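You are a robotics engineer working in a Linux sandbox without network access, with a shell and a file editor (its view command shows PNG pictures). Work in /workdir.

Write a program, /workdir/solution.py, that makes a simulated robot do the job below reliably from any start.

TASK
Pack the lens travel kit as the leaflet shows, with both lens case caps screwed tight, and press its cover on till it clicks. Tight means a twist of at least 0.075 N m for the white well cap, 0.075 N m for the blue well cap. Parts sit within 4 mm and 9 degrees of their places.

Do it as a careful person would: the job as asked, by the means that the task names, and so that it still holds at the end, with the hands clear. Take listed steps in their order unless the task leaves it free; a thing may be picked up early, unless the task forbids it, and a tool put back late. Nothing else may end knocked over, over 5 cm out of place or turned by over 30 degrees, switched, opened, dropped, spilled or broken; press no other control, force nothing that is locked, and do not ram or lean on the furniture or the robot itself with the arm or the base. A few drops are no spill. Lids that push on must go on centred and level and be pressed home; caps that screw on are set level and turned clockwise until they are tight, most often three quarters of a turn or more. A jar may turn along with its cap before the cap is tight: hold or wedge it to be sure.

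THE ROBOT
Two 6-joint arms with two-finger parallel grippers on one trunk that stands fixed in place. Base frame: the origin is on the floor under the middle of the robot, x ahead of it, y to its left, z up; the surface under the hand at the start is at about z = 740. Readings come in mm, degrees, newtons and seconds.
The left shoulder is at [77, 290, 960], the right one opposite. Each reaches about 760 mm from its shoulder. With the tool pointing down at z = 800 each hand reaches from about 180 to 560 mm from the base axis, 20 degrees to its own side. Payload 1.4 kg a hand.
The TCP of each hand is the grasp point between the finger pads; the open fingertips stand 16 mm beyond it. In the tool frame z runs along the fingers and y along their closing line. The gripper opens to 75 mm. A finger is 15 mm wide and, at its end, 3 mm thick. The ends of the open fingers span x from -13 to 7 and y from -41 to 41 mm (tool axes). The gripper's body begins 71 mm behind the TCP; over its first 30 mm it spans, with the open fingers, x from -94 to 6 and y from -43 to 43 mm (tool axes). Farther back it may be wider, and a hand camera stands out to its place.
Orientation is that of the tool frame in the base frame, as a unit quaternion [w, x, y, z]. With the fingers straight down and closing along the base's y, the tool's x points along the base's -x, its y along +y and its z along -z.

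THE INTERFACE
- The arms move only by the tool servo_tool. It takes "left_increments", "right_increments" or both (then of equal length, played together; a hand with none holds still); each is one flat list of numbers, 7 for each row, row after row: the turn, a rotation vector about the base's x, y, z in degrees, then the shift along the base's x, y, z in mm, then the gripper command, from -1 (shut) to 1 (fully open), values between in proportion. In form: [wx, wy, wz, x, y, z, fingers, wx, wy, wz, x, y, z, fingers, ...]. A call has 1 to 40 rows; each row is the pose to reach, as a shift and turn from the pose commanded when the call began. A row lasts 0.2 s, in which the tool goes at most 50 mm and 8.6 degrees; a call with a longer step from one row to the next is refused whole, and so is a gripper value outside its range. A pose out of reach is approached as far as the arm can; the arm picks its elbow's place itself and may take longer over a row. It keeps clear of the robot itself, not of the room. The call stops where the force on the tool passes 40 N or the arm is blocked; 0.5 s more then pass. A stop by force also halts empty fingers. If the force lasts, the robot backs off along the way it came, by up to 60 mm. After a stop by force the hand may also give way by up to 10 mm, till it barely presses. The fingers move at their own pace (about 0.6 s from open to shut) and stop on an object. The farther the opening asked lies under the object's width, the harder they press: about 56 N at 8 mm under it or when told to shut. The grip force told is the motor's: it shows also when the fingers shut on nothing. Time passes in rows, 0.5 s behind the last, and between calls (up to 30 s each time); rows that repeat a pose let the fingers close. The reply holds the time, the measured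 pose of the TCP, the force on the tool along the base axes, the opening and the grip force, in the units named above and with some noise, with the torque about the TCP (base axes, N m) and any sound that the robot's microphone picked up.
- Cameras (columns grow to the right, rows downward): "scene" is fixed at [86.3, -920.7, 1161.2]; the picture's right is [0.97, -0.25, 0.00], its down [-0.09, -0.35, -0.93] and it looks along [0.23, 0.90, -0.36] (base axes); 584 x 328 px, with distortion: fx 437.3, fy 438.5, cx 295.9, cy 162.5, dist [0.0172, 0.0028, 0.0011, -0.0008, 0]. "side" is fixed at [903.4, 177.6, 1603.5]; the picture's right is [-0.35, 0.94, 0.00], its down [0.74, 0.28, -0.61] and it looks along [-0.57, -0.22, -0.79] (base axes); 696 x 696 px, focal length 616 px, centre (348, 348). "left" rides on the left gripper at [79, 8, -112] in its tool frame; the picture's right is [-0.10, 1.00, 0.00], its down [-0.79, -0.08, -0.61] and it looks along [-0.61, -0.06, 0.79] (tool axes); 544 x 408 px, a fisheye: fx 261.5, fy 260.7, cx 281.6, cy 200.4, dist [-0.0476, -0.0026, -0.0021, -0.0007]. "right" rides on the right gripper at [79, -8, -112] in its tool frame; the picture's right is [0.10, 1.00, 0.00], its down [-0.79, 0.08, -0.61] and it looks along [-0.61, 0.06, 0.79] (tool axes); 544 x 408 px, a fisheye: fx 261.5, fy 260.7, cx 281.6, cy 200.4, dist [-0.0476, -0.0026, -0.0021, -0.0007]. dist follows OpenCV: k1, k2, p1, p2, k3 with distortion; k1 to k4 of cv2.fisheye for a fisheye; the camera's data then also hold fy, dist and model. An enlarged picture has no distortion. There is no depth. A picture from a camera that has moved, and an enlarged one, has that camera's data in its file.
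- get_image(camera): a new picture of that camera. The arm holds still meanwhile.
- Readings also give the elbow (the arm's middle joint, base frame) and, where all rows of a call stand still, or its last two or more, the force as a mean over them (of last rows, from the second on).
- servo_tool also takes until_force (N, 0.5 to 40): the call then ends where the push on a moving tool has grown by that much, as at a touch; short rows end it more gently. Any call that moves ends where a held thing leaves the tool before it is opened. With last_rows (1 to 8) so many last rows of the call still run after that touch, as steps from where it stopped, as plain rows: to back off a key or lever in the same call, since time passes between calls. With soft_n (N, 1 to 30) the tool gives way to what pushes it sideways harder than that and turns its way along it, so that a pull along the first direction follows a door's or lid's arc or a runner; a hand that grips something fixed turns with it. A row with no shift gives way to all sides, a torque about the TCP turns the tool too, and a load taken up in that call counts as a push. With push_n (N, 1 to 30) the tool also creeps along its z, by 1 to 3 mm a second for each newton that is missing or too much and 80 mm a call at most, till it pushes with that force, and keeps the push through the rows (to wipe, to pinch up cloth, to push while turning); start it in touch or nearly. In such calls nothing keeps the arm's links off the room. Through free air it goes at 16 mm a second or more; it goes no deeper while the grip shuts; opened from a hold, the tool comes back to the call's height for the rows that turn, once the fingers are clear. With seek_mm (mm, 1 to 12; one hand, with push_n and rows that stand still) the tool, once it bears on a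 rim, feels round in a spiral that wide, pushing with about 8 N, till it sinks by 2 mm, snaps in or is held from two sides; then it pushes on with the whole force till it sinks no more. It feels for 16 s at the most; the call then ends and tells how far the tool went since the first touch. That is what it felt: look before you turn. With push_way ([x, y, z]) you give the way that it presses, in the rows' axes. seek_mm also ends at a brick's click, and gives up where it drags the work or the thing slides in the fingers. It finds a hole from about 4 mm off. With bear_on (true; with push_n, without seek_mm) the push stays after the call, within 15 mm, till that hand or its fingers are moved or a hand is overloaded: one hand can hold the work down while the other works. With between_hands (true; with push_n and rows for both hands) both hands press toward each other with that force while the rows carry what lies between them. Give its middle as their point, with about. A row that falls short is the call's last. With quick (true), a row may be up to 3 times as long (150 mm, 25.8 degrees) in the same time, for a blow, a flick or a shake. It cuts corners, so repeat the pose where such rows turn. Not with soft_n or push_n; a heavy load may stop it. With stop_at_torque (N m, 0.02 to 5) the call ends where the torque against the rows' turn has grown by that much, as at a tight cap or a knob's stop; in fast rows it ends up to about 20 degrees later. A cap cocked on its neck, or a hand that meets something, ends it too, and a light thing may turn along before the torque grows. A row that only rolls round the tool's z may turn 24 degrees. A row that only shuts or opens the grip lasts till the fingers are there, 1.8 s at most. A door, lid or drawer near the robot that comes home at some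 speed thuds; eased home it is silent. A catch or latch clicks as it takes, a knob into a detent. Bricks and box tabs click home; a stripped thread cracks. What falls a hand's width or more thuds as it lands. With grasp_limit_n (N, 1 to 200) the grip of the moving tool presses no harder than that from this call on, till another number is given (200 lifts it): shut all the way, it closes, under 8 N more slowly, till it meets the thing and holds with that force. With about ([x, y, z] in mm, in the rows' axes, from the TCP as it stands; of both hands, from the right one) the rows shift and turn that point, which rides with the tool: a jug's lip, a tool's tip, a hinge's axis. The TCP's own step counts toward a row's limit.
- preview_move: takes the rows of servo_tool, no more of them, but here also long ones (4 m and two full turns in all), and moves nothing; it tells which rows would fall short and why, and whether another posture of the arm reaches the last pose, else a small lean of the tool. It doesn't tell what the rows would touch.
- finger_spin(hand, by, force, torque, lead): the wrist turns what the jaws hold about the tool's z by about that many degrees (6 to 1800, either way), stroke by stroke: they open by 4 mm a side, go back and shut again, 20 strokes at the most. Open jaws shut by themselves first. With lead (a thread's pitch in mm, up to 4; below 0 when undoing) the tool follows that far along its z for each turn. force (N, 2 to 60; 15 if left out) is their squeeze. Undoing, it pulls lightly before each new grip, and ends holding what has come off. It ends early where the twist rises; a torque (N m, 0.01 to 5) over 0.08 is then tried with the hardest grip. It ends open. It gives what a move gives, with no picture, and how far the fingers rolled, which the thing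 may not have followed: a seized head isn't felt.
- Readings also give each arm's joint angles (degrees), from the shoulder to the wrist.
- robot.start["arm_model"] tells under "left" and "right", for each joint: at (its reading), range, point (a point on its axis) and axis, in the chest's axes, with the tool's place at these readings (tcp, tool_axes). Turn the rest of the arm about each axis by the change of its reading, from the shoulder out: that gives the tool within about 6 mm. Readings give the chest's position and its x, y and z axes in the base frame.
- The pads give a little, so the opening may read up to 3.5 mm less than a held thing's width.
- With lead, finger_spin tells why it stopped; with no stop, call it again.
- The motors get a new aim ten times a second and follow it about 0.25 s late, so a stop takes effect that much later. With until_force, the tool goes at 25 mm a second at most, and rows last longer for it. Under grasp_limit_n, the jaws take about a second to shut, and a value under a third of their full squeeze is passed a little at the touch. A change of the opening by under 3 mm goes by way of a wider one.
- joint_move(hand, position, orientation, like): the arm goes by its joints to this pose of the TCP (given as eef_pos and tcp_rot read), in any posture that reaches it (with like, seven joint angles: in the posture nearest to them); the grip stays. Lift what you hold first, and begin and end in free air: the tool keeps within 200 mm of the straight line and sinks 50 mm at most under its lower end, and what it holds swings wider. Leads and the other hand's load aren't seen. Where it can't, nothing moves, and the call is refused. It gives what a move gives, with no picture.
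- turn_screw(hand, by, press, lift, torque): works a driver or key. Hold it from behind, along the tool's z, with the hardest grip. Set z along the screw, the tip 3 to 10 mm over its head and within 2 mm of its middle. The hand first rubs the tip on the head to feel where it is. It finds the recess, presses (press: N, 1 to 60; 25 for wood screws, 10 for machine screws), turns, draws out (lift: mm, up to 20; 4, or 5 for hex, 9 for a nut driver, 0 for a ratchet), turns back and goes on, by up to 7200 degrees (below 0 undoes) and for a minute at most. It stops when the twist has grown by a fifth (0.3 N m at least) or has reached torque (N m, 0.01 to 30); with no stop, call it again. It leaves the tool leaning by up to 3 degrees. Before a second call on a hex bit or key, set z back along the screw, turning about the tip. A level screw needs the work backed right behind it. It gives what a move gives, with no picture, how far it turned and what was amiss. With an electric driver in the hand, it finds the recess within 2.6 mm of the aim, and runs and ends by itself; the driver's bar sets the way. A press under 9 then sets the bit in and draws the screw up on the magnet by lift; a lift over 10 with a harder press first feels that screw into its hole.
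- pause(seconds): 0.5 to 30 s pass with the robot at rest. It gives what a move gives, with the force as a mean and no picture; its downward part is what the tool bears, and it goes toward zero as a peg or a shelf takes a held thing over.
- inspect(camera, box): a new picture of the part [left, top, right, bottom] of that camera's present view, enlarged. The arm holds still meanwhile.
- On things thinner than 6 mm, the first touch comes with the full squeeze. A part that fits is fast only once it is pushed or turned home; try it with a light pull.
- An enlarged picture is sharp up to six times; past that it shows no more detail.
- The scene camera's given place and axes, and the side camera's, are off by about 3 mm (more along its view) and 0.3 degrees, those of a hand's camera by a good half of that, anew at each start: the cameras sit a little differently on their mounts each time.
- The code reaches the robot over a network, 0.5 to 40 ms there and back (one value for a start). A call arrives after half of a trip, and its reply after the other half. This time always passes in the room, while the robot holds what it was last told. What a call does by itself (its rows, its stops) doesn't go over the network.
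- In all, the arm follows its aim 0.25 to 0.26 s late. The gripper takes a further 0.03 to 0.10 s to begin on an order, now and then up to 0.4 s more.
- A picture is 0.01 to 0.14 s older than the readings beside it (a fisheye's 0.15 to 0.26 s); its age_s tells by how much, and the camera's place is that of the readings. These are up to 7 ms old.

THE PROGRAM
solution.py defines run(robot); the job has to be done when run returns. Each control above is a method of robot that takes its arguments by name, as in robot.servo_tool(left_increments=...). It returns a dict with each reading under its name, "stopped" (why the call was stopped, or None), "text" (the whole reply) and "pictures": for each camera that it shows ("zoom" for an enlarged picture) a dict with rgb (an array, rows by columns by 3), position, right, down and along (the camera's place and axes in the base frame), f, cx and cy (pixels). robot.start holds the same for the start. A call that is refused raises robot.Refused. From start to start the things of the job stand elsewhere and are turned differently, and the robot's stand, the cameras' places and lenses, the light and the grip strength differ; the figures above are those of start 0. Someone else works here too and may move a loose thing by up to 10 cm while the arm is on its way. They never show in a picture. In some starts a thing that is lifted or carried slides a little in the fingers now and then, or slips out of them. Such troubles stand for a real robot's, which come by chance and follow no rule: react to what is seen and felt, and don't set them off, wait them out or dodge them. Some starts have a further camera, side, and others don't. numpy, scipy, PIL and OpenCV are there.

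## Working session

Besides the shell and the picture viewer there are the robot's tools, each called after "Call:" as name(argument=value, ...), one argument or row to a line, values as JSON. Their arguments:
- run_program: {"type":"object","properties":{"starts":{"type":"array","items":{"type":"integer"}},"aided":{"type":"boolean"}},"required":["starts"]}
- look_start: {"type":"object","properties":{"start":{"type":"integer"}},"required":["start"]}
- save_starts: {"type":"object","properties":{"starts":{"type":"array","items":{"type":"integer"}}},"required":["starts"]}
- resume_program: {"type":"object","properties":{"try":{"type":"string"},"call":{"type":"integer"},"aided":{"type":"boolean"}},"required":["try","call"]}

Start 0 reads:
time: 0.0
left_eef_pos: [310.7, 120.3, 963.1]
left_tcp_rot: [0.0, 0.001, 1.0, -0.003]
left_force: [-0.5, 0.2, 0.5]
left_ft_torque: [-0.03, -0.02, -0.01]
left_finger_gap: 75.0
left_grasp_force: 0.0
left_joint angles: [31.2, 15.9, 0.0, 90.2, 73.6, 89.6, 31.1]
left_elbow: [139.2, 251.8, 1214.1]
right_eef_pos: [304.8, -137.1, 963.1]
right_tcp_rot: [0.0, 0.001, 1.0, 0.004]
right_force: [0.0, 0.0, 0.2]
right_ft_torque: [-0.02, 0.01, 0.03]
right_finger_gap: 75.0
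right_grasp_force: 0.0
right_joint angles: [29.2, 12.8, 0.0, 94.1, 72.8, 89.6, 29.3]
right_elbow: [128.1, -262.0, 1217.0]
chest position: [0.0, 0.1, 960.2]
chest axes: [[1.0, 0.0, 0.0], [0.0, 1.0, 0.0], [0.0, 0.0, 1.0]]
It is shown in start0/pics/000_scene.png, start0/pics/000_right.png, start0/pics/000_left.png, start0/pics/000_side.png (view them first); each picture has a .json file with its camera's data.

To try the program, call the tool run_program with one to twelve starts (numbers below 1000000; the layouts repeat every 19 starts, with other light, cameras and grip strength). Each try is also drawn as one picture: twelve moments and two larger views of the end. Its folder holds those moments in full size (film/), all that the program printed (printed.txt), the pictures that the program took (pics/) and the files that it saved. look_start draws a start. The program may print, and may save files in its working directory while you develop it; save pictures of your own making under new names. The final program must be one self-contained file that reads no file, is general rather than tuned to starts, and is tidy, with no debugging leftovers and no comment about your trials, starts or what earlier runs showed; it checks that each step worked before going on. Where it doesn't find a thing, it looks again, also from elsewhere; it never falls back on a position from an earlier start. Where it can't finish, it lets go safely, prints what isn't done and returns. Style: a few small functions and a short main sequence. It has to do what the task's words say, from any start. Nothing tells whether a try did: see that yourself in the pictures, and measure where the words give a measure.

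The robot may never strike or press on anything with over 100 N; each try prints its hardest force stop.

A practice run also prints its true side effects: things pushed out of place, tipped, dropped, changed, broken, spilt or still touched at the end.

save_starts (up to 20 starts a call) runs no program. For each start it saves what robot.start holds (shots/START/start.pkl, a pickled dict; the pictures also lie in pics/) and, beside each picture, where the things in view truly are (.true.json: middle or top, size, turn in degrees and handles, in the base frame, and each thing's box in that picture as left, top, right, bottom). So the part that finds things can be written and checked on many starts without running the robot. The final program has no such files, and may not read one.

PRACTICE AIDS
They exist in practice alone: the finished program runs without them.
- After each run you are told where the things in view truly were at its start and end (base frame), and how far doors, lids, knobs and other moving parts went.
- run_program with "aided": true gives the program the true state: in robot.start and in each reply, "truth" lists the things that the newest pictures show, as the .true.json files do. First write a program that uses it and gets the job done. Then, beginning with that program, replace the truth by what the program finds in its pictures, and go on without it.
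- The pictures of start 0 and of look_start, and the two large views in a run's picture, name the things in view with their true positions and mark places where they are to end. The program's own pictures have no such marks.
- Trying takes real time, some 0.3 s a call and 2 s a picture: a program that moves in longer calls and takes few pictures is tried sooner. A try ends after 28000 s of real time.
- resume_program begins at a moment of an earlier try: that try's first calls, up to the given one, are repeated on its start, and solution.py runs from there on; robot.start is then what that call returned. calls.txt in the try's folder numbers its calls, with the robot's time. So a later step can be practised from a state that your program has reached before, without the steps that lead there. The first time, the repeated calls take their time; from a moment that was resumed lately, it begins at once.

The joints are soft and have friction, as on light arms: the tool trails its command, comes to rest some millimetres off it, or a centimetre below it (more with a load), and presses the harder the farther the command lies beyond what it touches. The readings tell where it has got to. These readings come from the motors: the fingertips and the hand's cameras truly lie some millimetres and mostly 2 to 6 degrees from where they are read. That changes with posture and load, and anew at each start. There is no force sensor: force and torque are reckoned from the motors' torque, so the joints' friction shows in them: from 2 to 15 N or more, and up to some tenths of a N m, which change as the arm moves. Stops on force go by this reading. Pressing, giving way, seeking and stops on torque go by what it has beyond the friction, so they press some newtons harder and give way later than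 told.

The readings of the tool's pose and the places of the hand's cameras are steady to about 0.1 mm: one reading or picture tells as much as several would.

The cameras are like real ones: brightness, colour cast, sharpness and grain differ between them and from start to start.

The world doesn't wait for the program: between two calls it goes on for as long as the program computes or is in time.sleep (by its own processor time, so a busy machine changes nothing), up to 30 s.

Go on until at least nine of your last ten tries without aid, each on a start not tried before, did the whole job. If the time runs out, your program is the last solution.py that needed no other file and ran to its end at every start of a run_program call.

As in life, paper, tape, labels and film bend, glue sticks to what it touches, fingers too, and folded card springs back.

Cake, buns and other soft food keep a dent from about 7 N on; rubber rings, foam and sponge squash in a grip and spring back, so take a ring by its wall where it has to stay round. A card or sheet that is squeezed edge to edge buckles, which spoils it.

```bash
cd /workdir; ls -laR . | head -50; cat start0/pics/*.json; nproc; free -g; python3 -V
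```

```text
.:
total 16
drwxr-xr-x  4 agent agent 4096 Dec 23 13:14 .
drwxr-xr-x 22 root  root  4096 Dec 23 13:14 ..
drwxr-xr-x  2 agent agent 4096 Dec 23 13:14 pics
drwxr-xr-x  3 agent agent 4096 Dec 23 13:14 start0

./pics:
total 8
drwxr-xr-x 2 agent agent 4096 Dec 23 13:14 .
drwxr-xr-x 4 agent agent 4096 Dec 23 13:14 ..

./start0:
total 12
drwxr-xr-x 3 agent agent 4096 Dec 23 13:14 .
drwxr-xr-x 4 agent agent 4096 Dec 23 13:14 ..
drwxr-xr-x 2 agent agent 4096 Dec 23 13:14 pics

./start0/pics:
total 1756
drwxr-xr-x 2 agent agent   4096 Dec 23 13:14 .
drwxr-xr-x 3 agent agent   4096 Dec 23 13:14 ..
-rw-r--r-- 1 agent agent    276 Jan  1  1970 000_left.json
-rw-r--r-- 1 agent agent 315308 Jan  1  1970 000_left.png
-rw-r--r-- 1 agent agent    276 Jan  1  1970 000_right.json
-rw-r--r-- 1 agent agent 333850 Jan  1  1970 000_right.png
-rw-r--r-- 1 agent agent    272 Jan  1  1970 000_scene.json
-rw-r--r-- 1 agent agent 320280 Jan  1  1970 000_scene.png
-rw-r--r-- 1 agent agent    194 Jan  1  1970 000_side.json
-rw-r--r-- 1 agent agent 794694 Jan  1  1970 000_side.png
{"position": [232.5, 128.8, 1075.0], "right": [0.0984, 0.9951, -0.007], "down": [0.7873, -0.0735, 0.6121], "along": [0.6086, -0.0658, -0.7907], "f": 261.5, "cx": 281.6, "cy": 200.4, "fy": 260.7, "dist": [-0.0476, -0.0026, -0.0021, -0.0007], "model": "fisheye", "age_s": 0.183}{"position": [225.5, -145.6, 1075.2], "right": [-0.0963, 0.9953, 0.0088], "down": [0.7873, 0.0708, 0.6124], "along": [0.6089, 0.0659, -0.7905], "f": 261.5, "cx": 281.6, "cy": 200.4, "fy": 260.7, "dist": [-0.0476, -0.0026, -0.0021, -0.0007], "model": "fisheye", "age_s": 0.256}{"position": [86.3, -920.7, 1161.2], "right": [0.9682, -0.2502, 0.0], "down": [-0.09, -0.3482, -0.9331], "along": [0.2335, 0.9034, -0.3596], "f": 437.3, "cx": 295.9, "cy":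 162.5, "fy": 438.5, "dist": [0.0172, 0.0028, 0.0011, -0.0008, 0], "model": "radial", "age_s": 0.107}{"position": [903.4, 177.6, 1603.5], "right": [-0.3524, 0.9358, 0.0], "down": [0.7409, 0.279, -0.611], "along": [-0.5718, -0.2153, -0.7917], "f": 616.2, "cx": 348.0, "cy": 348.0, "age_s": 0.077}2
               total        used        free      shared  buff/cache   available
Mem:               3           0           3           0           0           3
Swap:              0           0           0
Python 3.13.15
```

View /workdir/start0/pics/000_scene.png

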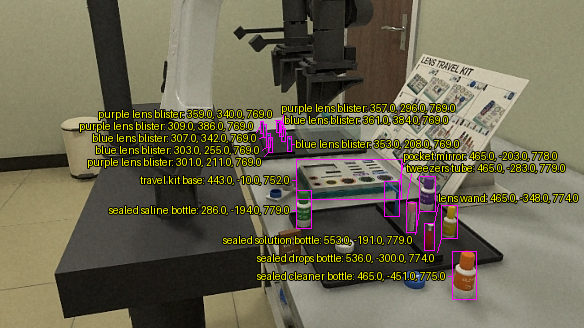

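View /workdir/start0/pics/000_right.png

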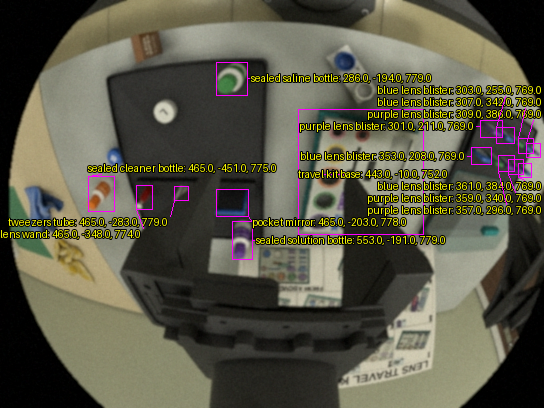

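View /workdir/start0/pics/000_left.png

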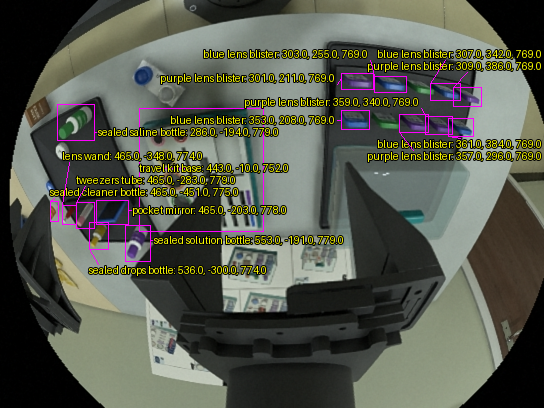

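View /workdir/start0/pics/000_side.png

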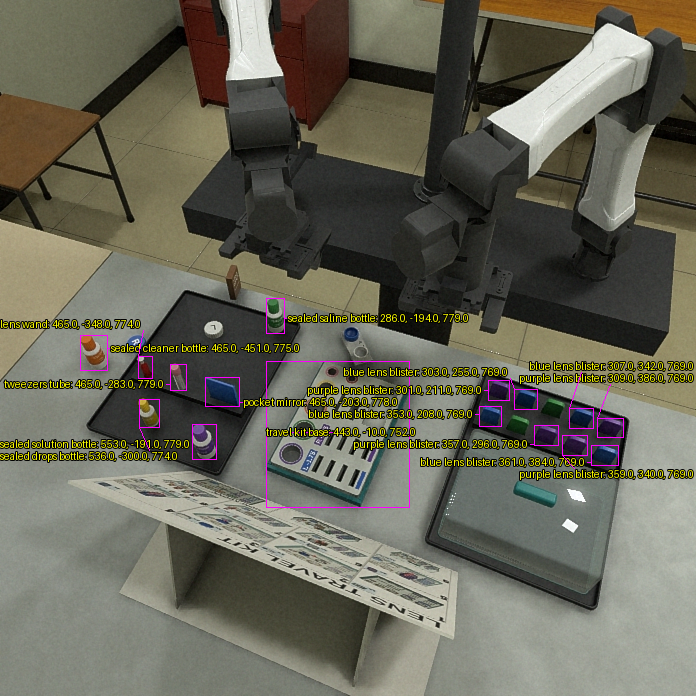

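Call:
save_starts(
  starts=[0,1,2,3,4,5,6,7,8,9,10,11,12,13,14,15,16,17,18],
)

```text
shots/0: start.pkl, pics/000_scene.true.json, pics/000_right.true.json, pics/000_left.true.json, pics/000_side.true.json
shots/1: start.pkl, pics/000_scene.true.json, pics/000_right.true.json, pics/000_left.true.json, pics/000_side.true.json
shots/2: start.pkl, pics/000_scene.true.json, pics/000_right.true.json, pics/000_left.true.json, pics/000_side.true.json
shots/3: start.pkl, pics/000_scene.true.json, pics/000_right.true.json, pics/000_left.true.json, pics/000_side.true.json
shots/4: start.pkl, pics/000_scene.true.json, pics/000_right.true.json, pics/000_left.true.json, pics/000_side.true.json
shots/5: start.pkl, pics/000_scene.true.json, pics/000_right.true.json, pics/000_left.true.json, pics/000_side.true.json
shots/6: start.pkl, pics/000_scene.true.json, pics/000_right.true.json, pics/000_left.true.json, pics/000_side.true.json
shots/7: start.pkl, pics/000_scene.true.json, pics/000_right.true.json, pics/000_left.true.json, pics/000_side.true.json
shots/8: start.pkl, pics/000_scene.true.json, pics/000_right.true.json, pics/000_left.true.json, pics/000_side.true.json
shots/9: start.pkl, pics/000_scene.true.json, pics/000_right.true.json, pics/000_left.true.json, pics/000_side.true.json
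shots/10: start.pkl, pics/000_scene.true.json, pics/000_right.true.json, pics/000_left.true.json, pics/000_side.true.json
shots/11: start.pkl, pics/000_scene.true.json, pics/000_right.true.json, pics/000_left.true.json, pics/000_side.true.json
shots/12: start.pkl, pics/000_scene.true.json, pics/000_right.true.json, pics/000_left.true.json, pics/000_side.true.json
shots/13: start.pkl, pics/000_scene.true.json, pics/000_right.true.json, pics/000_left.true.json, pics/000_side.true.json
shots/14: start.pkl, pics/000_scene.true.json, pics/000_right.true.json, pics/000_left.true.json, pics/000_side.true.json
shots/15: start.pkl, pics/000_scene.true.json, pics/000_right.true.json, pics/000_left.true.json, pics/000_side.true.json
shots/16: start.pkl, pics/000_scene.true.json, pics/000_right.true.json, pics/000_left.true.json, pics/000_side.true.json
shots/17: start.pkl, pics/000_scene.true.json, pics/000_right.true.json, pics/000_left.true.json, pics/000_side.true.json
shots/18: start.pkl, pics/000_scene.true.json, pics/000_right.true.json, pics/000_left.true.json, pics/000_side.true.json
```

```bash
cd /workdir; ls shots/0/pics; cat shots/0/pics/000_side.true.json; echo; python3 -c "
import pickle
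s=pickle.load(open('shots/0/start.pkl','rb'))
for k,v in s.items():
    if k=='pictures':
        for c,p in v.items(): print(c,{a:(b if a!='rgb' else b.shape) for a,b in p.items()})
    else: print(k,v)
"; pip list 2>/dev/null; which gcc g++ cc
```

```text
000_left.json
000_left.png
000_left.true.json
000_right.json
000_right.png
000_right.true.json
000_scene.json
000_scene.png
000_scene.true.json
000_side.json
000_side.png
000_side.true.json
{"time_s": 0.0, "things": [{"name": "travel kit base", "centre": [443.0, -10.0, 752.0], "size": [216.0, 156.0, 24.0], "yaw": 178.0, "tilt": 0, "foot_top_z": [740.0, 764.0], "box": [266, 361, 409, 507]}, {"name": "blue lens blister", "centre": [361.0, 384.0, 769.0], "size": [28.0, 7.0, 46.0], "yaw": -93.0, "tilt": 0, "foot_top_z": [746.0, 792.0], "box": [591, 445, 618, 465]}, {"name": "purple lens blister", "centre": [359.0, 340.0, 769.0], "size": [28.0, 7.0, 46.0], "yaw": -93.0, "tilt": 0, "foot_top_z": [746.0, 792.0], "box": [562, 435, 587, 455]}, {"name": "purple lens blister", "centre": [357.0, 296.0, 769.0], "size": [28.0, 7.0, 46.0], "yaw": -93.0, "tilt": 0, "foot_top_z": [746.0, 792.0], "box": [534, 425, 558, 445]}, {"name": "blue lens blister", "centre": [353.0, 208.0, 769.0], "size": [28.0, 7.0, 46.0], "yaw": -93.0, "tilt": 0, "foot_top_z": [746.0, 792.0], "box": [479, 406, 501, 426]}, {"name": "purple lens blister", "centre": [309.0, 386.0, 769.0], "size": [28.0, 7.0, 46.0], "yaw": -93.0, "tilt": 0, "foot_top_z": [746.0, 792.0], "box": [597, 418, 623, 437]}, {"name": "blue lens blister", "centre": [307.0, 342.0, 769.0], "size": [28.0, 7.0, 46.0], "yaw": -93.0, "tilt": 0, "foot_top_z": [746.0, 792.0], "box": [569, 408, 593, 428]}, {"name": "blue lens blister", "centre": [303.0, 255.0, 769.0], "size": [28.0, 7.0, 46.0], "yaw":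 -93.0, "tilt": 0, "foot_top_z": [746.0, 792.0], "box": [514, 389, 537, 409]}, {"name": "purple lens blister", "centre": [301.0, 211.0, 769.0], "size": [28.0, 7.0, 46.0], "yaw": -93.0, "tilt": 0, "foot_top_z": [746.0, 792.0], "box": [488, 380, 509, 400]}, {"name": "sealed solution bottle", "centre": [553.0, -191.0, 779.0], "size": [28.0, 28.0, 70.0], "yaw": 4.0, "tilt": 0, "foot_top_z": [744.0, 814.0], "box": [192, 424, 216, 459]}, {"name": "sealed saline bottle", "centre": [286.0, -194.0, 779.0], "size": [28.0, 28.0, 70.0], "yaw": -115.0, "tilt": 0, "foot_top_z": [744.0, 814.0], "box": [266, 298, 284, 333]}, {"name": "sealed cleaner bottle", "centre": [465.0, -451.0, 775.0], "size": [28.0, 28.0, 70.0], "yaw": 105.0, "tilt": 0, "foot_top_z": [740.0, 810.0], "box": [80, 335, 107, 370]}, {"name": "sealed drops bottle", "centre": [536.0, -300.0, 774.0], "size": [22.0, 22.0, 60.0], "yaw": -173.0, "tilt": 0, "foot_top_z": [744.0, 804.0], "box": [139, 399, 159, 427]}, {"name": "tweezers tube", "centre": [465.0, -283.0, 779.0], "size": [14.0, 14.0, 66.0], "yaw": -90.0, "tilt": 0, "foot_top_z": [746.0, 812.0], "box": [170, 364, 186, 390]}, {"name": "lens wand", "centre": [465.0, -348.0, 774.0], "size": [12.0, 12.0, 57.0], "yaw": -90.0, "tilt": 0, "foot_top_z": [746.0, 803.0], "box": [138, 356, 152, 378]}, {"name": "pocket mirror", "centre": [465.0, -203.0, 778.0], "size": [50.0, 5.0, 64.0], "yaw": -90.0, "tilt": 0, "foot_top_z": [746.0, 810.0], "box": [205, 377, 239, 406]}]}
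stopped None
text time: 0.0
left_eef_pos: [310.7, 120.3, 963.1]
left_tcp_rot: [0.0, 0.001, 1.0, -0.003]
left_force: [-0.5, 0.2, 0.5]
left_ft_torque: [-0.03, -0.02, -0.01]
left_finger_gap: 75.0
left_grasp_force: 0.0
left_joint angles: [31.2, 15.9, 0.0, 90.2, 73.6, 89.6, 31.1]
left_elbow: [139.2, 251.8, 1214.1]
right_eef_pos: [304.8, -137.1, 963.1]
right_tcp_rot: [0.0, 0.001, 1.0, 0.004]
right_force: [0.0, 0.0, 0.2]
right_ft_torque: [-0.02, 0.01, 0.03]
right_finger_gap: 75.0
right_grasp_force: 0.0
right_joint angles: [29.2, 12.8, 0.0, 94.1, 72.8, 89.6, 29.3]
right_elbow: [128.1, -262.0, 1217.0]
chest position: [0.0, 0.1, 960.2]
chest axes: [[1.0, 0.0, 0.0], [0.0, 1.0, 0.0], [0.0, 0.0, 1.0]]
time 0.0
left_eef_pos [310.7, 120.3, 963.1]
left_tcp_rot [0.0, 0.001, 1.0, -0.003]
left_force [-0.5, 0.2, 0.5]
left_ft_torque [-0.03, -0.02, -0.01]
left_finger_gap 75.0
left_grasp_force 0.0
left_joint angles [31.2, 15.9, 0.0, 90.2, 73.6, 89.6, 31.1]
left_elbow [139.2, 251.8, 1214.1]
right_eef_pos [304.8, -137.1, 963.1]
right_tcp_rot [0.0, 0.001, 1.0, 0.004]
right_force [0.0, 0.0, 0.2]
right_ft_torque [-0.02, 0.01, 0.03]
right_finger_gap 75.0
right_grasp_force 0.0
right_joint angles [29.2, 12.8, 0.0, 94.1, 72.8, 89.6, 29.3]
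right_elbow [128.1, -262.0, 1217.0]
chest position [0.0, 0.1, 960.2]
chest axes [[1.0, 0.0, 0.0], [0.0, 1.0, 0.0], [0.0, 0.0, 1.0]]
scene {'position': array([  86.3, -920.7, 1161.2]), 'right': array([ 0.9682, -0.2502,  0.    ]), 'down': array([-0.09  , -0.3482, -0.9331]), 'along': array([ 0.2335,  0.9034, -0.3596]), 'f': 437.3, 'cx': 295.9, 'cy': 162.5, 'fy': 438.5, 'dist': array([ 0.0172,  0.0028,  0.0011, -0.0008,  0.    ]), 'model': 'radial', 'age_s': 0.107, 'rgb': (328, 584, 3)}
right {'position': array([ 225.5, -145.6, 1075.2]), 'right': array([-0.0963,  0.9953,  0.0088]), 'down': array([0.7873, 0.0708, 0.6124]), 'along': array([ 0.6089,  0.0659, -0.7905]), 'f': 261.5, 'cx': 281.6, 'cy': 200.4, 'fy': 260.7, 'dist': array([-0.0476, -0.0026, -0.0021, -0.0007]), 'model': 'fisheye', 'age_s': 0.256, 'rgb': (408, 544, 3)}
left {'position': array([ 232.5,  128.8, 1075. ]), 'right': array([ 0.0984,  0.9951, -0.007 ]), 'down': array([ 0.7873, -0.0735,  0.6121]), 'along': array([ 0.6086, -0.0658, -0.7907]), 'f': 261.5, 'cx': 281.6, 'cy': 200.4, 'fy': 260.7, 'dist': array([-0.0476, -0.0026, -0.0021, -0.0007]), 'model': 'fisheye', 'age_s': 0.183, 'rgb': (408, 544, 3)}
side {'position': array([ 903.4,  177.6, 1603.5]), 'right': array([-0.3524,  0.9358,  0.    ]), 'down': array([ 0.7409,  0.279 , -0.611 ]), 'along': array([-0.5718, -0.2153, -0.7917]), 'f': 616.2, 'cx': 348.0, 'cy': 348.0, 'age_s': 0.077, 'rgb': (696, 696, 3)}
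arm_model {'left': {'at': [31.17, 15.9, 0.0, 90.25, 73.63, 89.63, 31.08], 'range': [[-148.0, 173.0], [-88.0, 118.0], [0.0, 0.0], [2.0, 175.0], [-88.0, 88.0], [2.0, 178.0], [-118.0, 118.0]], 'point': [[60.0, 300.0, -40.9], [77.1, 289.6, 0.0], [77.1, 289.6, 0.0], [139.0, 252.2, 253.9], [354.6, 121.7, 243.4], [388.7, 101.2, 169.5], [354.9, 121.3, 134.1]], 'axis': [[0.0, 0.0, -1.0], [0.5176, 0.8556, 0.0], [0.0, 0.0, 0.0], [0.5176, 0.8556, 0.0], [0.5176, 0.8556, 0.0], [0.8556, -0.5176, 0.0039], [0.0001, 0.0075, 1.0]], 'slides': [False, False, False, False, False, False, False], 'tcp': [310.9, 120.4, 3.1], 'tool_axes': [[-1.0, 0.0017, 0.0], [0.0017, 1.0, -0.0075], [-0.0001, -0.0075, -1.0]]}, 'right': {'at': [29.23, 12.8, 0.0, 94.13, 72.8, 89.6, 29.34], 'range': [[-148.0, 173.0], [-88.0, 118.0], [0.0, 0.0], [2.0, 175.0], [-88.0, 88.0], [2.0, 178.0], [-118.0, 118.0]], 'point': [[60.0, -300.0, -40.9], [77.4, -290.2, 0.0], [77.4, -290.2, 0.0], [128.5, -261.6, 257.4], [348.3, -138.7, 243.5], [383.1, -119.2, 169.7], [348.6, -138.2, 134.2]], 'axis': [[0.0, 0.0, 1.0], [-0.4883, 0.8727, 0.0], [0.0, 0.0, 0.0], [-0.4883, 0.8727, 0.0], [-0.4883, 0.8727, 0.0], [-0.8727, -0.4883, -0.0046], [0.0007, 0.0083, -1.0]], 'slides': [False, False, False, False, False, False, False], 'tcp': [304.7, -137.0, 3.2], 'tool_axes': [[-1.0, 0.0018, -0.0007], [0.0018, 1.0, 0.0083], [0.0007, 0.0083, -1.0]]}}which: no gcc in (/usr/local/sbin:/usr/local/bin:/usr/sbin:/usr/bin:/sbin:/bin)
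which: no g++ in (/usr/local/sbin:/usr/local/bin:/usr/sbin:/usr/bin:/sbin:/bin)
which: no cc in (/usr/local/sbin:/usr/local/bin:/usr/sbin:/usr/bin:/sbin:/bin)
```

```bash
cd /workdir; python3 -c "
import numpy, scipy, cv2, PIL; print(numpy.__version__, scipy.__version__, cv2.__version__, PIL.__version__)
import pkgutil; print([m.name for m in pkgutil.iter_modules() if 'site-packages' in str(m.module_finder)])
"
cat > lst.py <<'E'
import json,glob,pickle
for s in range(19):
    st=pickle.load(open(f'shots/{s}/start.pkl','rb'))
    T={}
    for f in glob.glob(f'shots/{s}/pics/*.true.json'):
        for t in json.load(open(f))['things']:
            T[(t['name'],tuple(t['centre']))]=t
    print('==',s,list(st['pictures']),st['left_eef_pos'],st['right_eef_pos'],st['chest position'],st['pictures']['scene']['position'])
    for k,t in sorted(T.items()):
        print('  ',t['name'],t['centre'],t['size'],t['yaw'],{a:b for a,b in t.items() if a not in('name','centre','size','yaw','box','tilt','foot_top_z')} or '')
E
python3 lst.py | head -120; python3 lst.py | grep -E '==|base'
```

```text
2.3.5 1.16.1 4.12.0 12.3.0
['OpenGL', 'PIL', 'absl', 'etils', 'fsspec', 'glfw', 'importlib_resources', 'mujoco', 'numpy', 'scipy', 'typing_extensions', 'zipp']
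== 0 ['scene', 'right', 'left', 'side'] [310.7, 120.3, 963.1] [304.8, -137.1, 963.1] [0.0, 0.1, 960.2] [  86.3 -920.7 1161.2]
   blue lens blister [303.0, 255.0, 769.0] [28.0, 7.0, 46.0] -93.0 
   blue lens blister [307.0, 342.0, 769.0] [28.0, 7.0, 46.0] -93.0 
   blue lens blister [353.0, 208.0, 769.0] [28.0, 7.0, 46.0] -93.0 
   blue lens blister [361.0, 384.0, 769.0] [28.0, 7.0, 46.0] -93.0 
   lens wand [465.0, -348.0, 774.0] [12.0, 12.0, 57.0] -90.0 
   pocket mirror [465.0, -203.0, 778.0] [50.0, 5.0, 64.0] -90.0 
   purple lens blister [301.0, 211.0, 769.0] [28.0, 7.0, 46.0] -93.0 
   purple lens blister [309.0, 386.0, 769.0] [28.0, 7.0, 46.0] -93.0 
   purple lens blister [357.0, 296.0, 769.0] [28.0, 7.0, 46.0] -93.0 
   purple lens blister [359.0, 340.0, 769.0] [28.0, 7.0, 46.0] -93.0 
   sealed cleaner bottle [465.0, -451.0, 775.0] [28.0, 28.0, 70.0] 105.0 
   sealed drops bottle [536.0, -300.0, 774.0] [22.0, 22.0, 60.0] -173.0 
   sealed saline bottle [286.0, -194.0, 779.0] [28.0, 28.0, 70.0] -115.0 
   sealed solution bottle [553.0, -191.0, 779.0] [28.0, 28.0, 70.0] 4.0 
   travel kit base [443.0, -10.0, 752.0] [216.0, 156.0, 24.0] 178.0 
   tweezers tube [465.0, -283.0, 779.0] [14.0, 14.0, 66.0] -90.0 
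== 1 ['scene', 'right', 'left', 'side'] [270.3, 43.1, 963.0] [217.2, -506.3, 960.9] [-0.0, 0.1, 960.2] [  748.3 -1240.7  1318.1]
   blue lens blister [246.0, 241.0, 769.0] [28.0, 7.0, 46.0] -86.0 
   blue lens blister [253.0, 153.0, 769.0] [28.0, 7.0, 46.0] -86.0 
   blue lens blister [295.0, 288.0, 769.0] [28.0, 7.0, 46.0] -86.0 
   blue lens blister [308.0, 113.0, 769.0] [28.0, 7.0, 46.0] -86.0 
   lens wand [415.0, -448.0, 774.0] [12.0, 12.0, 57.0] -90.0 
   pocket mirror [415.0, -303.0, 778.0] [50.0, 5.0, 64.0] -90.0 
   purple lens blister [243.0, 285.0, 769.0] [28.0, 7.0, 46.0] -86.0 
   purple lens blister [256.0, 109.0, 769.0] [28.0, 7.0, 46.0] -86.0 
   purple lens blister [298.0, 245.0, 769.0] [28.0, 7.0, 46.0] -86.0 
   purple lens blister [302.0, 201.0, 769.0] [28.0, 7.0, 46.0] -86.0 
   sealed cleaner bottle [444.0, -224.0, 775.0] [28.0, 28.0, 70.0] -88.0 
   sealed drops bottle [502.0, -461.0, 774.0] [22.0, 22.0, 60.0] -81.0 
   sealed saline bottle [281.0, -201.0, 775.0] [28.0, 28.0, 70.0] -108.0 
   sealed solution bottle [659.0, -378.0, 775.0] [28.0, 28.0, 70.0] 111.0 
   travel kit base [412.0, -75.0, 752.0] [216.0, 156.0, 24.0] -99.0 
   tweezers tube [415.0, -383.0, 779.0] [14.0, 14.0, 66.0] -90.0 
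== 2 ['scene', 'right', 'left', 'side'] [351.2, 182.7, 962.0] [260.7, -463.0, 995.4] [0.1, 0.1, 960.0] [   17.2 -1310.2  1258.8]
   blue lens blister [352.0, 218.0, 769.0] [28.0, 7.0, 46.0] -93.0 
   blue lens blister [357.0, 305.0, 769.0] [28.0, 7.0, 46.0] -93.0 
   blue lens blister [402.0, 171.0, 769.0] [28.0, 7.0, 46.0] -93.0 
   blue lens blister [412.0, 346.0, 769.0] [28.0, 7.0, 46.0] -93.0 
   lens wand [515.0, -398.0, 774.0] [12.0, 12.0, 57.0] -90.0 
   pocket mirror [515.0, -253.0, 778.0] [50.0, 5.0, 64.0] -90.0 
   purple lens blister [350.0, 174.0, 769.0] [28.0, 7.0, 46.0] -93.0 
   purple lens blister [360.0, 349.0, 769.0] [28.0, 7.0, 46.0] -93.0 
   purple lens blister [407.0, 259.0, 769.0] [28.0, 7.0, 46.0] -93.0 
   purple lens blister [409.0, 303.0, 769.0] [28.0, 7.0, 46.0] -93.0 
   sealed cleaner bottle [744.0, -383.0, 775.0] [28.0, 28.0, 70.0] -134.0 
   sealed drops bottle [472.0, -262.0, 774.0] [22.0, 22.0, 60.0] 147.0 
   sealed saline bottle [485.0, -544.0, 775.0] [28.0, 28.0, 70.0] -62.0 
   sealed solution bottle [685.0, -292.0, 775.0] [28.0, 28.0, 70.0] 96.0 
   travel kit base [496.0, -59.0, 752.0] [216.0, 156.0, 24.0] -81.0 
   tweezers tube [515.0, -333.0, 779.0] [14.0, 14.0, 66.0] -90.0 
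== 3 ['scene', 'right', 'left', 'side'] [346.8, 188.3, 962.0] [318.8, -97.4, 962.0] [-0.1, -0.0, 959.9] [   18.8 -1246.5  1269.7]
   blue lens blister [309.0, 183.0, 769.0] [28.0, 7.0, 46.0] -90.0 
   blue lens blister [309.0, 271.0, 769.0] [28.0, 7.0, 46.0] -90.0 
   blue lens blister [361.0, 139.0, 769.0] [28.0, 7.0, 46.0] -90.0 
   blue lens blister [362.0, 315.0, 769.0] [28.0, 7.0, 46.0] -90.0 
   lens wand [465.0, -398.0, 774.0] [12.0, 12.0, 57.0] -90.0 
   pocket mirror [465.0, -253.0, 778.0] [50.0, 5.0, 64.0] -90.0 
   purple lens blister [309.0, 139.0, 769.0] [28.0, 7.0, 46.0] -90.0 
   purple lens blister [310.0, 315.0, 769.0] [28.0, 7.0, 46.0] -90.0 
   purple lens blister [361.0, 227.0, 769.0] [28.0, 7.0, 46.0] -90.0 
   purple lens blister [361.0, 271.0, 769.0] [28.0, 7.0, 46.0] -90.0 
   sealed cleaner bottle [480.0, -459.0, 775.0] [28.0, 28.0, 70.0] -87.0 
   sealed drops bottle [548.0, -15.0, 770.0] [22.0, 22.0, 60.0] 19.0 
   sealed saline bottle [240.0, -156.0, 775.0] [28.0, 28.0, 70.0] 7.0 
   sealed solution bottle [320.0, -487.0, 775.0] [28.0, 28.0, 70.0] -58.0 
   travel kit base [404.0, -36.0, 752.0] [216.0, 156.0, 24.0] -93.0 
   tweezers tube [465.0, -333.0, 779.0] [14.0, 14.0, 66.0] -90.0 
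== 4 ['scene', 'right', 'left', 'side'] [321.0, 234.4, 996.3] [281.5, -436.9, 1014.1] [0.1, -0.1, 960.0] [-213.9 1109.9 1159.9]
   blue lens blister [345.0, 405.0, 769.0] [28.0, 7.0, 46.0] -87.0 
   blue lens blister [350.0, 318.0, 769.0] [28.0, 7.0, 46.0] -87.0 
   blue lens blister [395.0, 452.0, 769.0] [28.0, 7.0, 46.0] -87.0 
   blue lens blister [404.0, 276.0, 769.0] [28.0, 7.0, 46.0] -87.0 
   lens wand [515.0, -298.0, 774.0] [12.0, 12.0, 57.0] -90.0 
   pocket mirror [515.0, -153.0, 778.0] [50.0, 5.0, 64.0] -90.0 
   purple lens blister [343.0, 449.0, 769.0] [28.0, 7.0, 46.0] -87.0 
   purple lens blister [352.0, 274.0, 769.0] [28.0, 7.0, 46.0] -87.0 
   purple lens blister [397.0, 408.0, 769.0] [28.0, 7.0, 46.0] -87.0 
   purple lens blister [400.0, 364.0, 769.0] [28.0, 7.0, 46.0] -87.0 
   sealed cleaner bottle [391.0, -304.0, 779.0] [28.0, 28.0, 70.0] -38.0 
   sealed drops bottle [517.0, -360.0, 770.0] [22.0, 22.0, 60.0] 97.0 
   sealed saline bottle [605.0, -175.0, 779.0] [28.0, 28.0, 70.0] -105.0 
   sealed solution bottle [404.0, -55.0, 775.0] [28.0, 28.0, 70.0] 56.0 
   travel kit base [428.0, 110.0, 752.0] [216.0, 156.0, 24.0] 23.0 
   tweezers tube [515.0, -233.0, 779.0] [14.0, 14.0, 66.0] -90.0 
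== 5 ['scene', 'right', 'left', 'side'] [319.0, 96.7, 963.3] [352.3, -179.0, 962.6] [-0.0, 0.0, 960.0] [  285.6 -1035.   1211.2]
   blue lens blister [248.0, 171.0, 769.0] [28.0, 7.0, 46.0] -93.0 
   blue lens blister [253.0, 259.0, 769.0] [28.0, 7.0, 46.0] -93.0 
   blue lens blister [298.0, 124.0, 769.0] [28.0, 7.0, 46.0] -93.0 
   blue lens blister [307.0, 300.0, 769.0] [28.0, 7.0, 46.0] -93.0 
   lens wand [415.0, -448.0, 774.0] [12.0, 12.0, 57.0] -90.0 
   pocket mirror [415.0, -303.0, 778.0] [50.0, 5.0, 64.0] -90.0 
   purple lens blister [246.0, 127.0, 769.0] [28.0, 7.0, 46.0] -93.0 
   purple lens blister [255.0, 303.0, 769.0] [28.0, 7.0, 46.0] -93.0 
   purple lens blister [302.0, 212.0, 769.0] [28.0, 7.0, 46.0] -93.0 
   purple lens blister [305.0, 256.0, 769.0] [28.0, 7.0, 46.0] -93.0 
   sealed cleaner bottle [643.0, -499.0, 775.0] [28.0, 28.0, 70.0] 108.0 
   sealed drops bottle [584.0, -398.0, 770.0] [22.0, 22.0, 60.0] 73.0 
   sealed saline bottle [252.0, -192.0, 775.0] [28.0, 28.0, 70.0] 86.0 
   sealed solution bottle [232.0, -303.0, 779.0] [28.0, 28.0, 70.0] -49.0 
   travel kit base [353.0, -58.0, 752.0] [216.0, 156.0, 24.0] 6.0 
   tweezers tube [415.0, -383.0, 779.0] [14.0, 14.0, 66.0] -90.0 
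== 6 ['scene', 'right', 'left', 'side'] [346.6, 190.6, 963.1] [285.5, -429.1, 961.8] [-0.2, -0.1, 960.0] [ 100.   943.8 1069.7]
   blue lens blister [311.0, 303.0, 769.0] [28.0, 7.0, 46.0] -90.0 
   blue lens blister [311.0, 391.0, 769.0] [28.0, 7.0, 46.0] -90.0 
   blue lens blister [363.0, 259.0, 769.0] [28.0, 7.0, 46.0] -90.0 
   blue lens blister [363.0, 435.0, 769.0] [28.0, 7.0, 46.0] -90.0 
   lens wand [465.0, -298.0, 774.0] [12.0, 12.0, 57.0] -90.0 
   pocket mirror [465.0, -153.0, 778.0] [50.0, 5.0, 64.0] -90.0 
   purple lens blister [311.0, 259.0, 769.0] [28.0, 7.0, 46.0] -90.0 
   purple lens blister [311.0, 435.0, 769.0] [28.0, 7.0, 46.0] -90.0 
   purple lens blister [363.0, 347.0, 769.0] [28.0, 7.0, 46.0] -90.0 
   purple lens blister [363.0, 391.0, 769.0] [28.0, 7.0, 46.0] -90.0 
   sealed cleaner bottle [586.0, -394.0, 775.0] [28.0, 28.0, 70.0] -17.0 
   sealed drops bottle [322.0, -356.0, 770.0] [22.0, 22.0, 60.0] 57.0 
   sealed saline bottle [540.0, -181.0, 779.0] [28.0, 28.0, 70.0] -131.0 
   sealed solution bottle [432.0, -304.0, 779.0] [28.0, 28.0, 70.0] 89.0 
   travel kit base [365.0, 96.0, 752.0] [216.0, 156.0, 24.0] 167.0 
   tweezers tube [465.0, -233.0, 779.0] [14.0, 14.0, 66.0] -90.0 
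== 7 ['scene', 'right', 'left', 'side'] [349.6, 389.1, 962.2] [271.5, -39.8, 962.5] [0.1, -0.0, 959.9] [-312.5 1601.2 1500.1]
== 0 ['scene', 'right', 'left', 'side'] [310.7, 120.3, 963.1] [304.8, -137.1, 963.1] [0.0, 0.1, 960.2] [  86.3 -920.7 1161.2]
   travel kit base [443.0, -10.0, 752.0] [216.0, 156.0, 24.0] 178.0 
== 1 ['scene', 'right', 'left', 'side'] [270.3, 43.1, 963.0] [217.2, -506.3, 960.9] [-0.0, 0.1, 960.2] [  748.3 -1240.7  1318.1]
   travel kit base [412.0, -75.0, 752.0] [216.0, 156.0, 24.0] -99.0 
== 2 ['scene', 'right', 'left', 'side'] [351.2, 182.7, 962.0] [260.7, -463.0, 995.4] [0.1, 0.1, 960.0] [   17.2 -1310.2  1258.8]
   travel kit base [496.0, -59.0, 752.0] [216.0, 156.0, 24.0] -81.0 
== 3 ['scene', 'right', 'left', 'side'] [346.8, 188.3, 962.0] [318.8, -97.4, 962.0] [-0.1, -0.0, 959.9] [   18.8 -1246.5  1269.7]
   travel kit base [404.0, -36.0, 752.0] [216.0, 156.0, 24.0] -93.0 
== 4 ['scene', 'right', 'left', 'side'] [321.0, 234.4, 996.3] [281.5, -436.9, 1014.1] [0.1, -0.1, 960.0] [-213.9 1109.9 1159.9]
   travel kit base [428.0, 110.0, 752.0] [216.0, 156.0, 24.0] 23.0 
== 5 ['scene', 'right', 'left', 'side'] [319.0, 96.7, 963.3] [352.3, -179.0, 962.6] [-0.0, 0.0, 960.0] [  285.6 -1035.   1211.2]
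   travel kit base [353.0, -58.0, 752.0] [216.0, 156.0, 24.0] 6.0 
== 6 ['scene', 'right', 'left', 'side'] [346.6, 190.6, 963.1] [285.5, -429.1, 961.8] [-0.2, -0.1, 960.0] [ 100.   943.8 1069.7]
   travel kit base [365.0, 96.0, 752.0] [216.0, 156.0, 24.0] 167.0 
== 7 ['scene', 'right', 'left', 'side'] [349.6, 389.1, 962.2] [271.5, -39.8, 962.5] [0.1, -0.0, 959.9] [-312.5 1601.2 1500.1]
   travel kit base [414.0, 144.0, 752.0] [216.0, 156.0, 24.0] -107.0 
== 8 ['scene', 'right', 'left', 'side'] [301.1, 143.9, 963.1] [262.5, -460.2, 961.7] [0.2, 0.0, 960.1] [ -404.2 -1005.   1438.4]
   travel kit base [353.0, -40.0, 752.0] [216.0, 156.0, 24.0] 62.0 
== 9 ['scene', 'right', 'left', 'side'] [309.0, 116.2, 963.7] [254.4, -475.3, 1017.0] [0.1, 0.1, 959.8] [ -44.  -885.7 1084.6]
   travel kit base [473.0, -55.0, 752.0] [216.0, 156.0, 24.0] -169.0 
== 10 ['scene', 'right', 'left', 'side'] [312.7, 116.0, 962.6] [270.4, -453.3, 1019.2] [-0.2, 0.1, 959.9] [ 175.   782.9 1261.2]
   travel kit base [540.0, 28.0, 752.0] [216.0, 156.0, 24.0] -97.0 
== 11 ['scene', 'right', 'left', 'side'] [345.8, 195.0, 962.6] [286.9, -428.6, 1020.8] [0.2, 0.0, 960.0] [  41.7 -778.8 1281.6]
   travel kit base [388.0, 41.0, 752.0] [216.0, 156.0, 24.0] 103.0 
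== 12 ['scene', 'right', 'left', 'side'] [348.2, 186.1, 963.1] [265.2, -463.2, 994.9] [0.0, -0.1, 960.0] [ -247.8 -1153.5  1318. ]
   travel kit base [526.0, -25.0, 752.0] [216.0, 156.0, 24.0] -119.0 
== 13 ['scene', 'right', 'left', 'side'] [304.0, 141.6, 963.0] [271.0, -457.0, 1002.5] [0.1, 0.1, 960.0] [ 143.2 1139.2 1152.8]
   travel kit base [540.0, -18.0, 752.0] [216.0, 156.0, 24.0] 168.0 
== 14 ['scene', 'right', 'left', 'side'] [322.6, 288.0, 1023.5] [299.6, -396.2, 983.9] [0.1, -0.1, 960.0] [-231.5 -992.7 1379.5]
   travel kit base [317.0, 102.0, 752.0] [216.0, 156.0, 24.0] -68.0 
== 15 ['scene', 'right', 'left', 'side'] [317.0, 115.0, 962.2] [288.9, -167.5, 1013.2] [0.1, 0.1, 960.2] [ 199.1 -991.5 1278.3]
   travel kit base [377.0, -69.0, 752.0] [216.0, 156.0, 24.0] -90.0 
== 16 ['scene', 'right', 'left', 'side'] [341.1, 255.4, 997.1] [294.6, -409.9, 982.9] [0.1, -0.1, 960.0] [ 825.1  759.5 1170. ]
   travel kit base [313.0, 69.0, 752.0] [216.0, 156.0, 24.0] -70.0 
== 17 ['scene', 'right', 'left', 'side'] [292.8, 162.6, 1017.4] [306.2, -136.5, 961.8] [0.1, 0.1, 959.8] [   7.6 -776.2 1144.4]
   travel kit base [550.0, 24.0, 752.0] [216.0, 156.0, 24.0] -99.0 
== 18 ['scene', 'right', 'left', 'side'] [353.5, 175.8, 963.0] [255.6, -468.0, 1002.8] [-0.0, -0.0, 960.1] [ 689.8 -875.4 1302.7]
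   travel kit base [444.0, -22.0, 752.0] [216.0, 156.0, 24.0] 82.0 
```

```bash
cd /workdir; mkdir -p tmp; python3 -c "
import pickle,cv2,numpy as np
ims=[]
for s in range(19):
    st=pickle.load(open(f'shots/{s}/start.pkl','rb'))
    ims.append(st['pictures']['side']['rgb'][...,::-1])
    print(ims[-1].shape)
ims=[cv2.resize(i,(696,696)) for i in ims]
for k in range(3):
    cv2.imwrite(f'tmp/side{k}.png',np.vstack([np.hstack(ims[k*6:k*6+3]),np.hstack(ims[k*6+3:k*6+6])]))
"
```

```text
(696, 696, 3)
(696, 696, 3)
(696, 696, 3)
(696, 696, 3)
(696, 696, 3)
(696, 696, 3)
(696, 696, 3)
(696, 696, 3)
(696, 696, 3)
(696, 696, 3)
(696, 696, 3)
(696, 696, 3)
(696, 696, 3)
(696, 696, 3)
(696, 696, 3)
(696, 696, 3)
(696, 696, 3)
(696, 696, 3)
(696, 696, 3)
```

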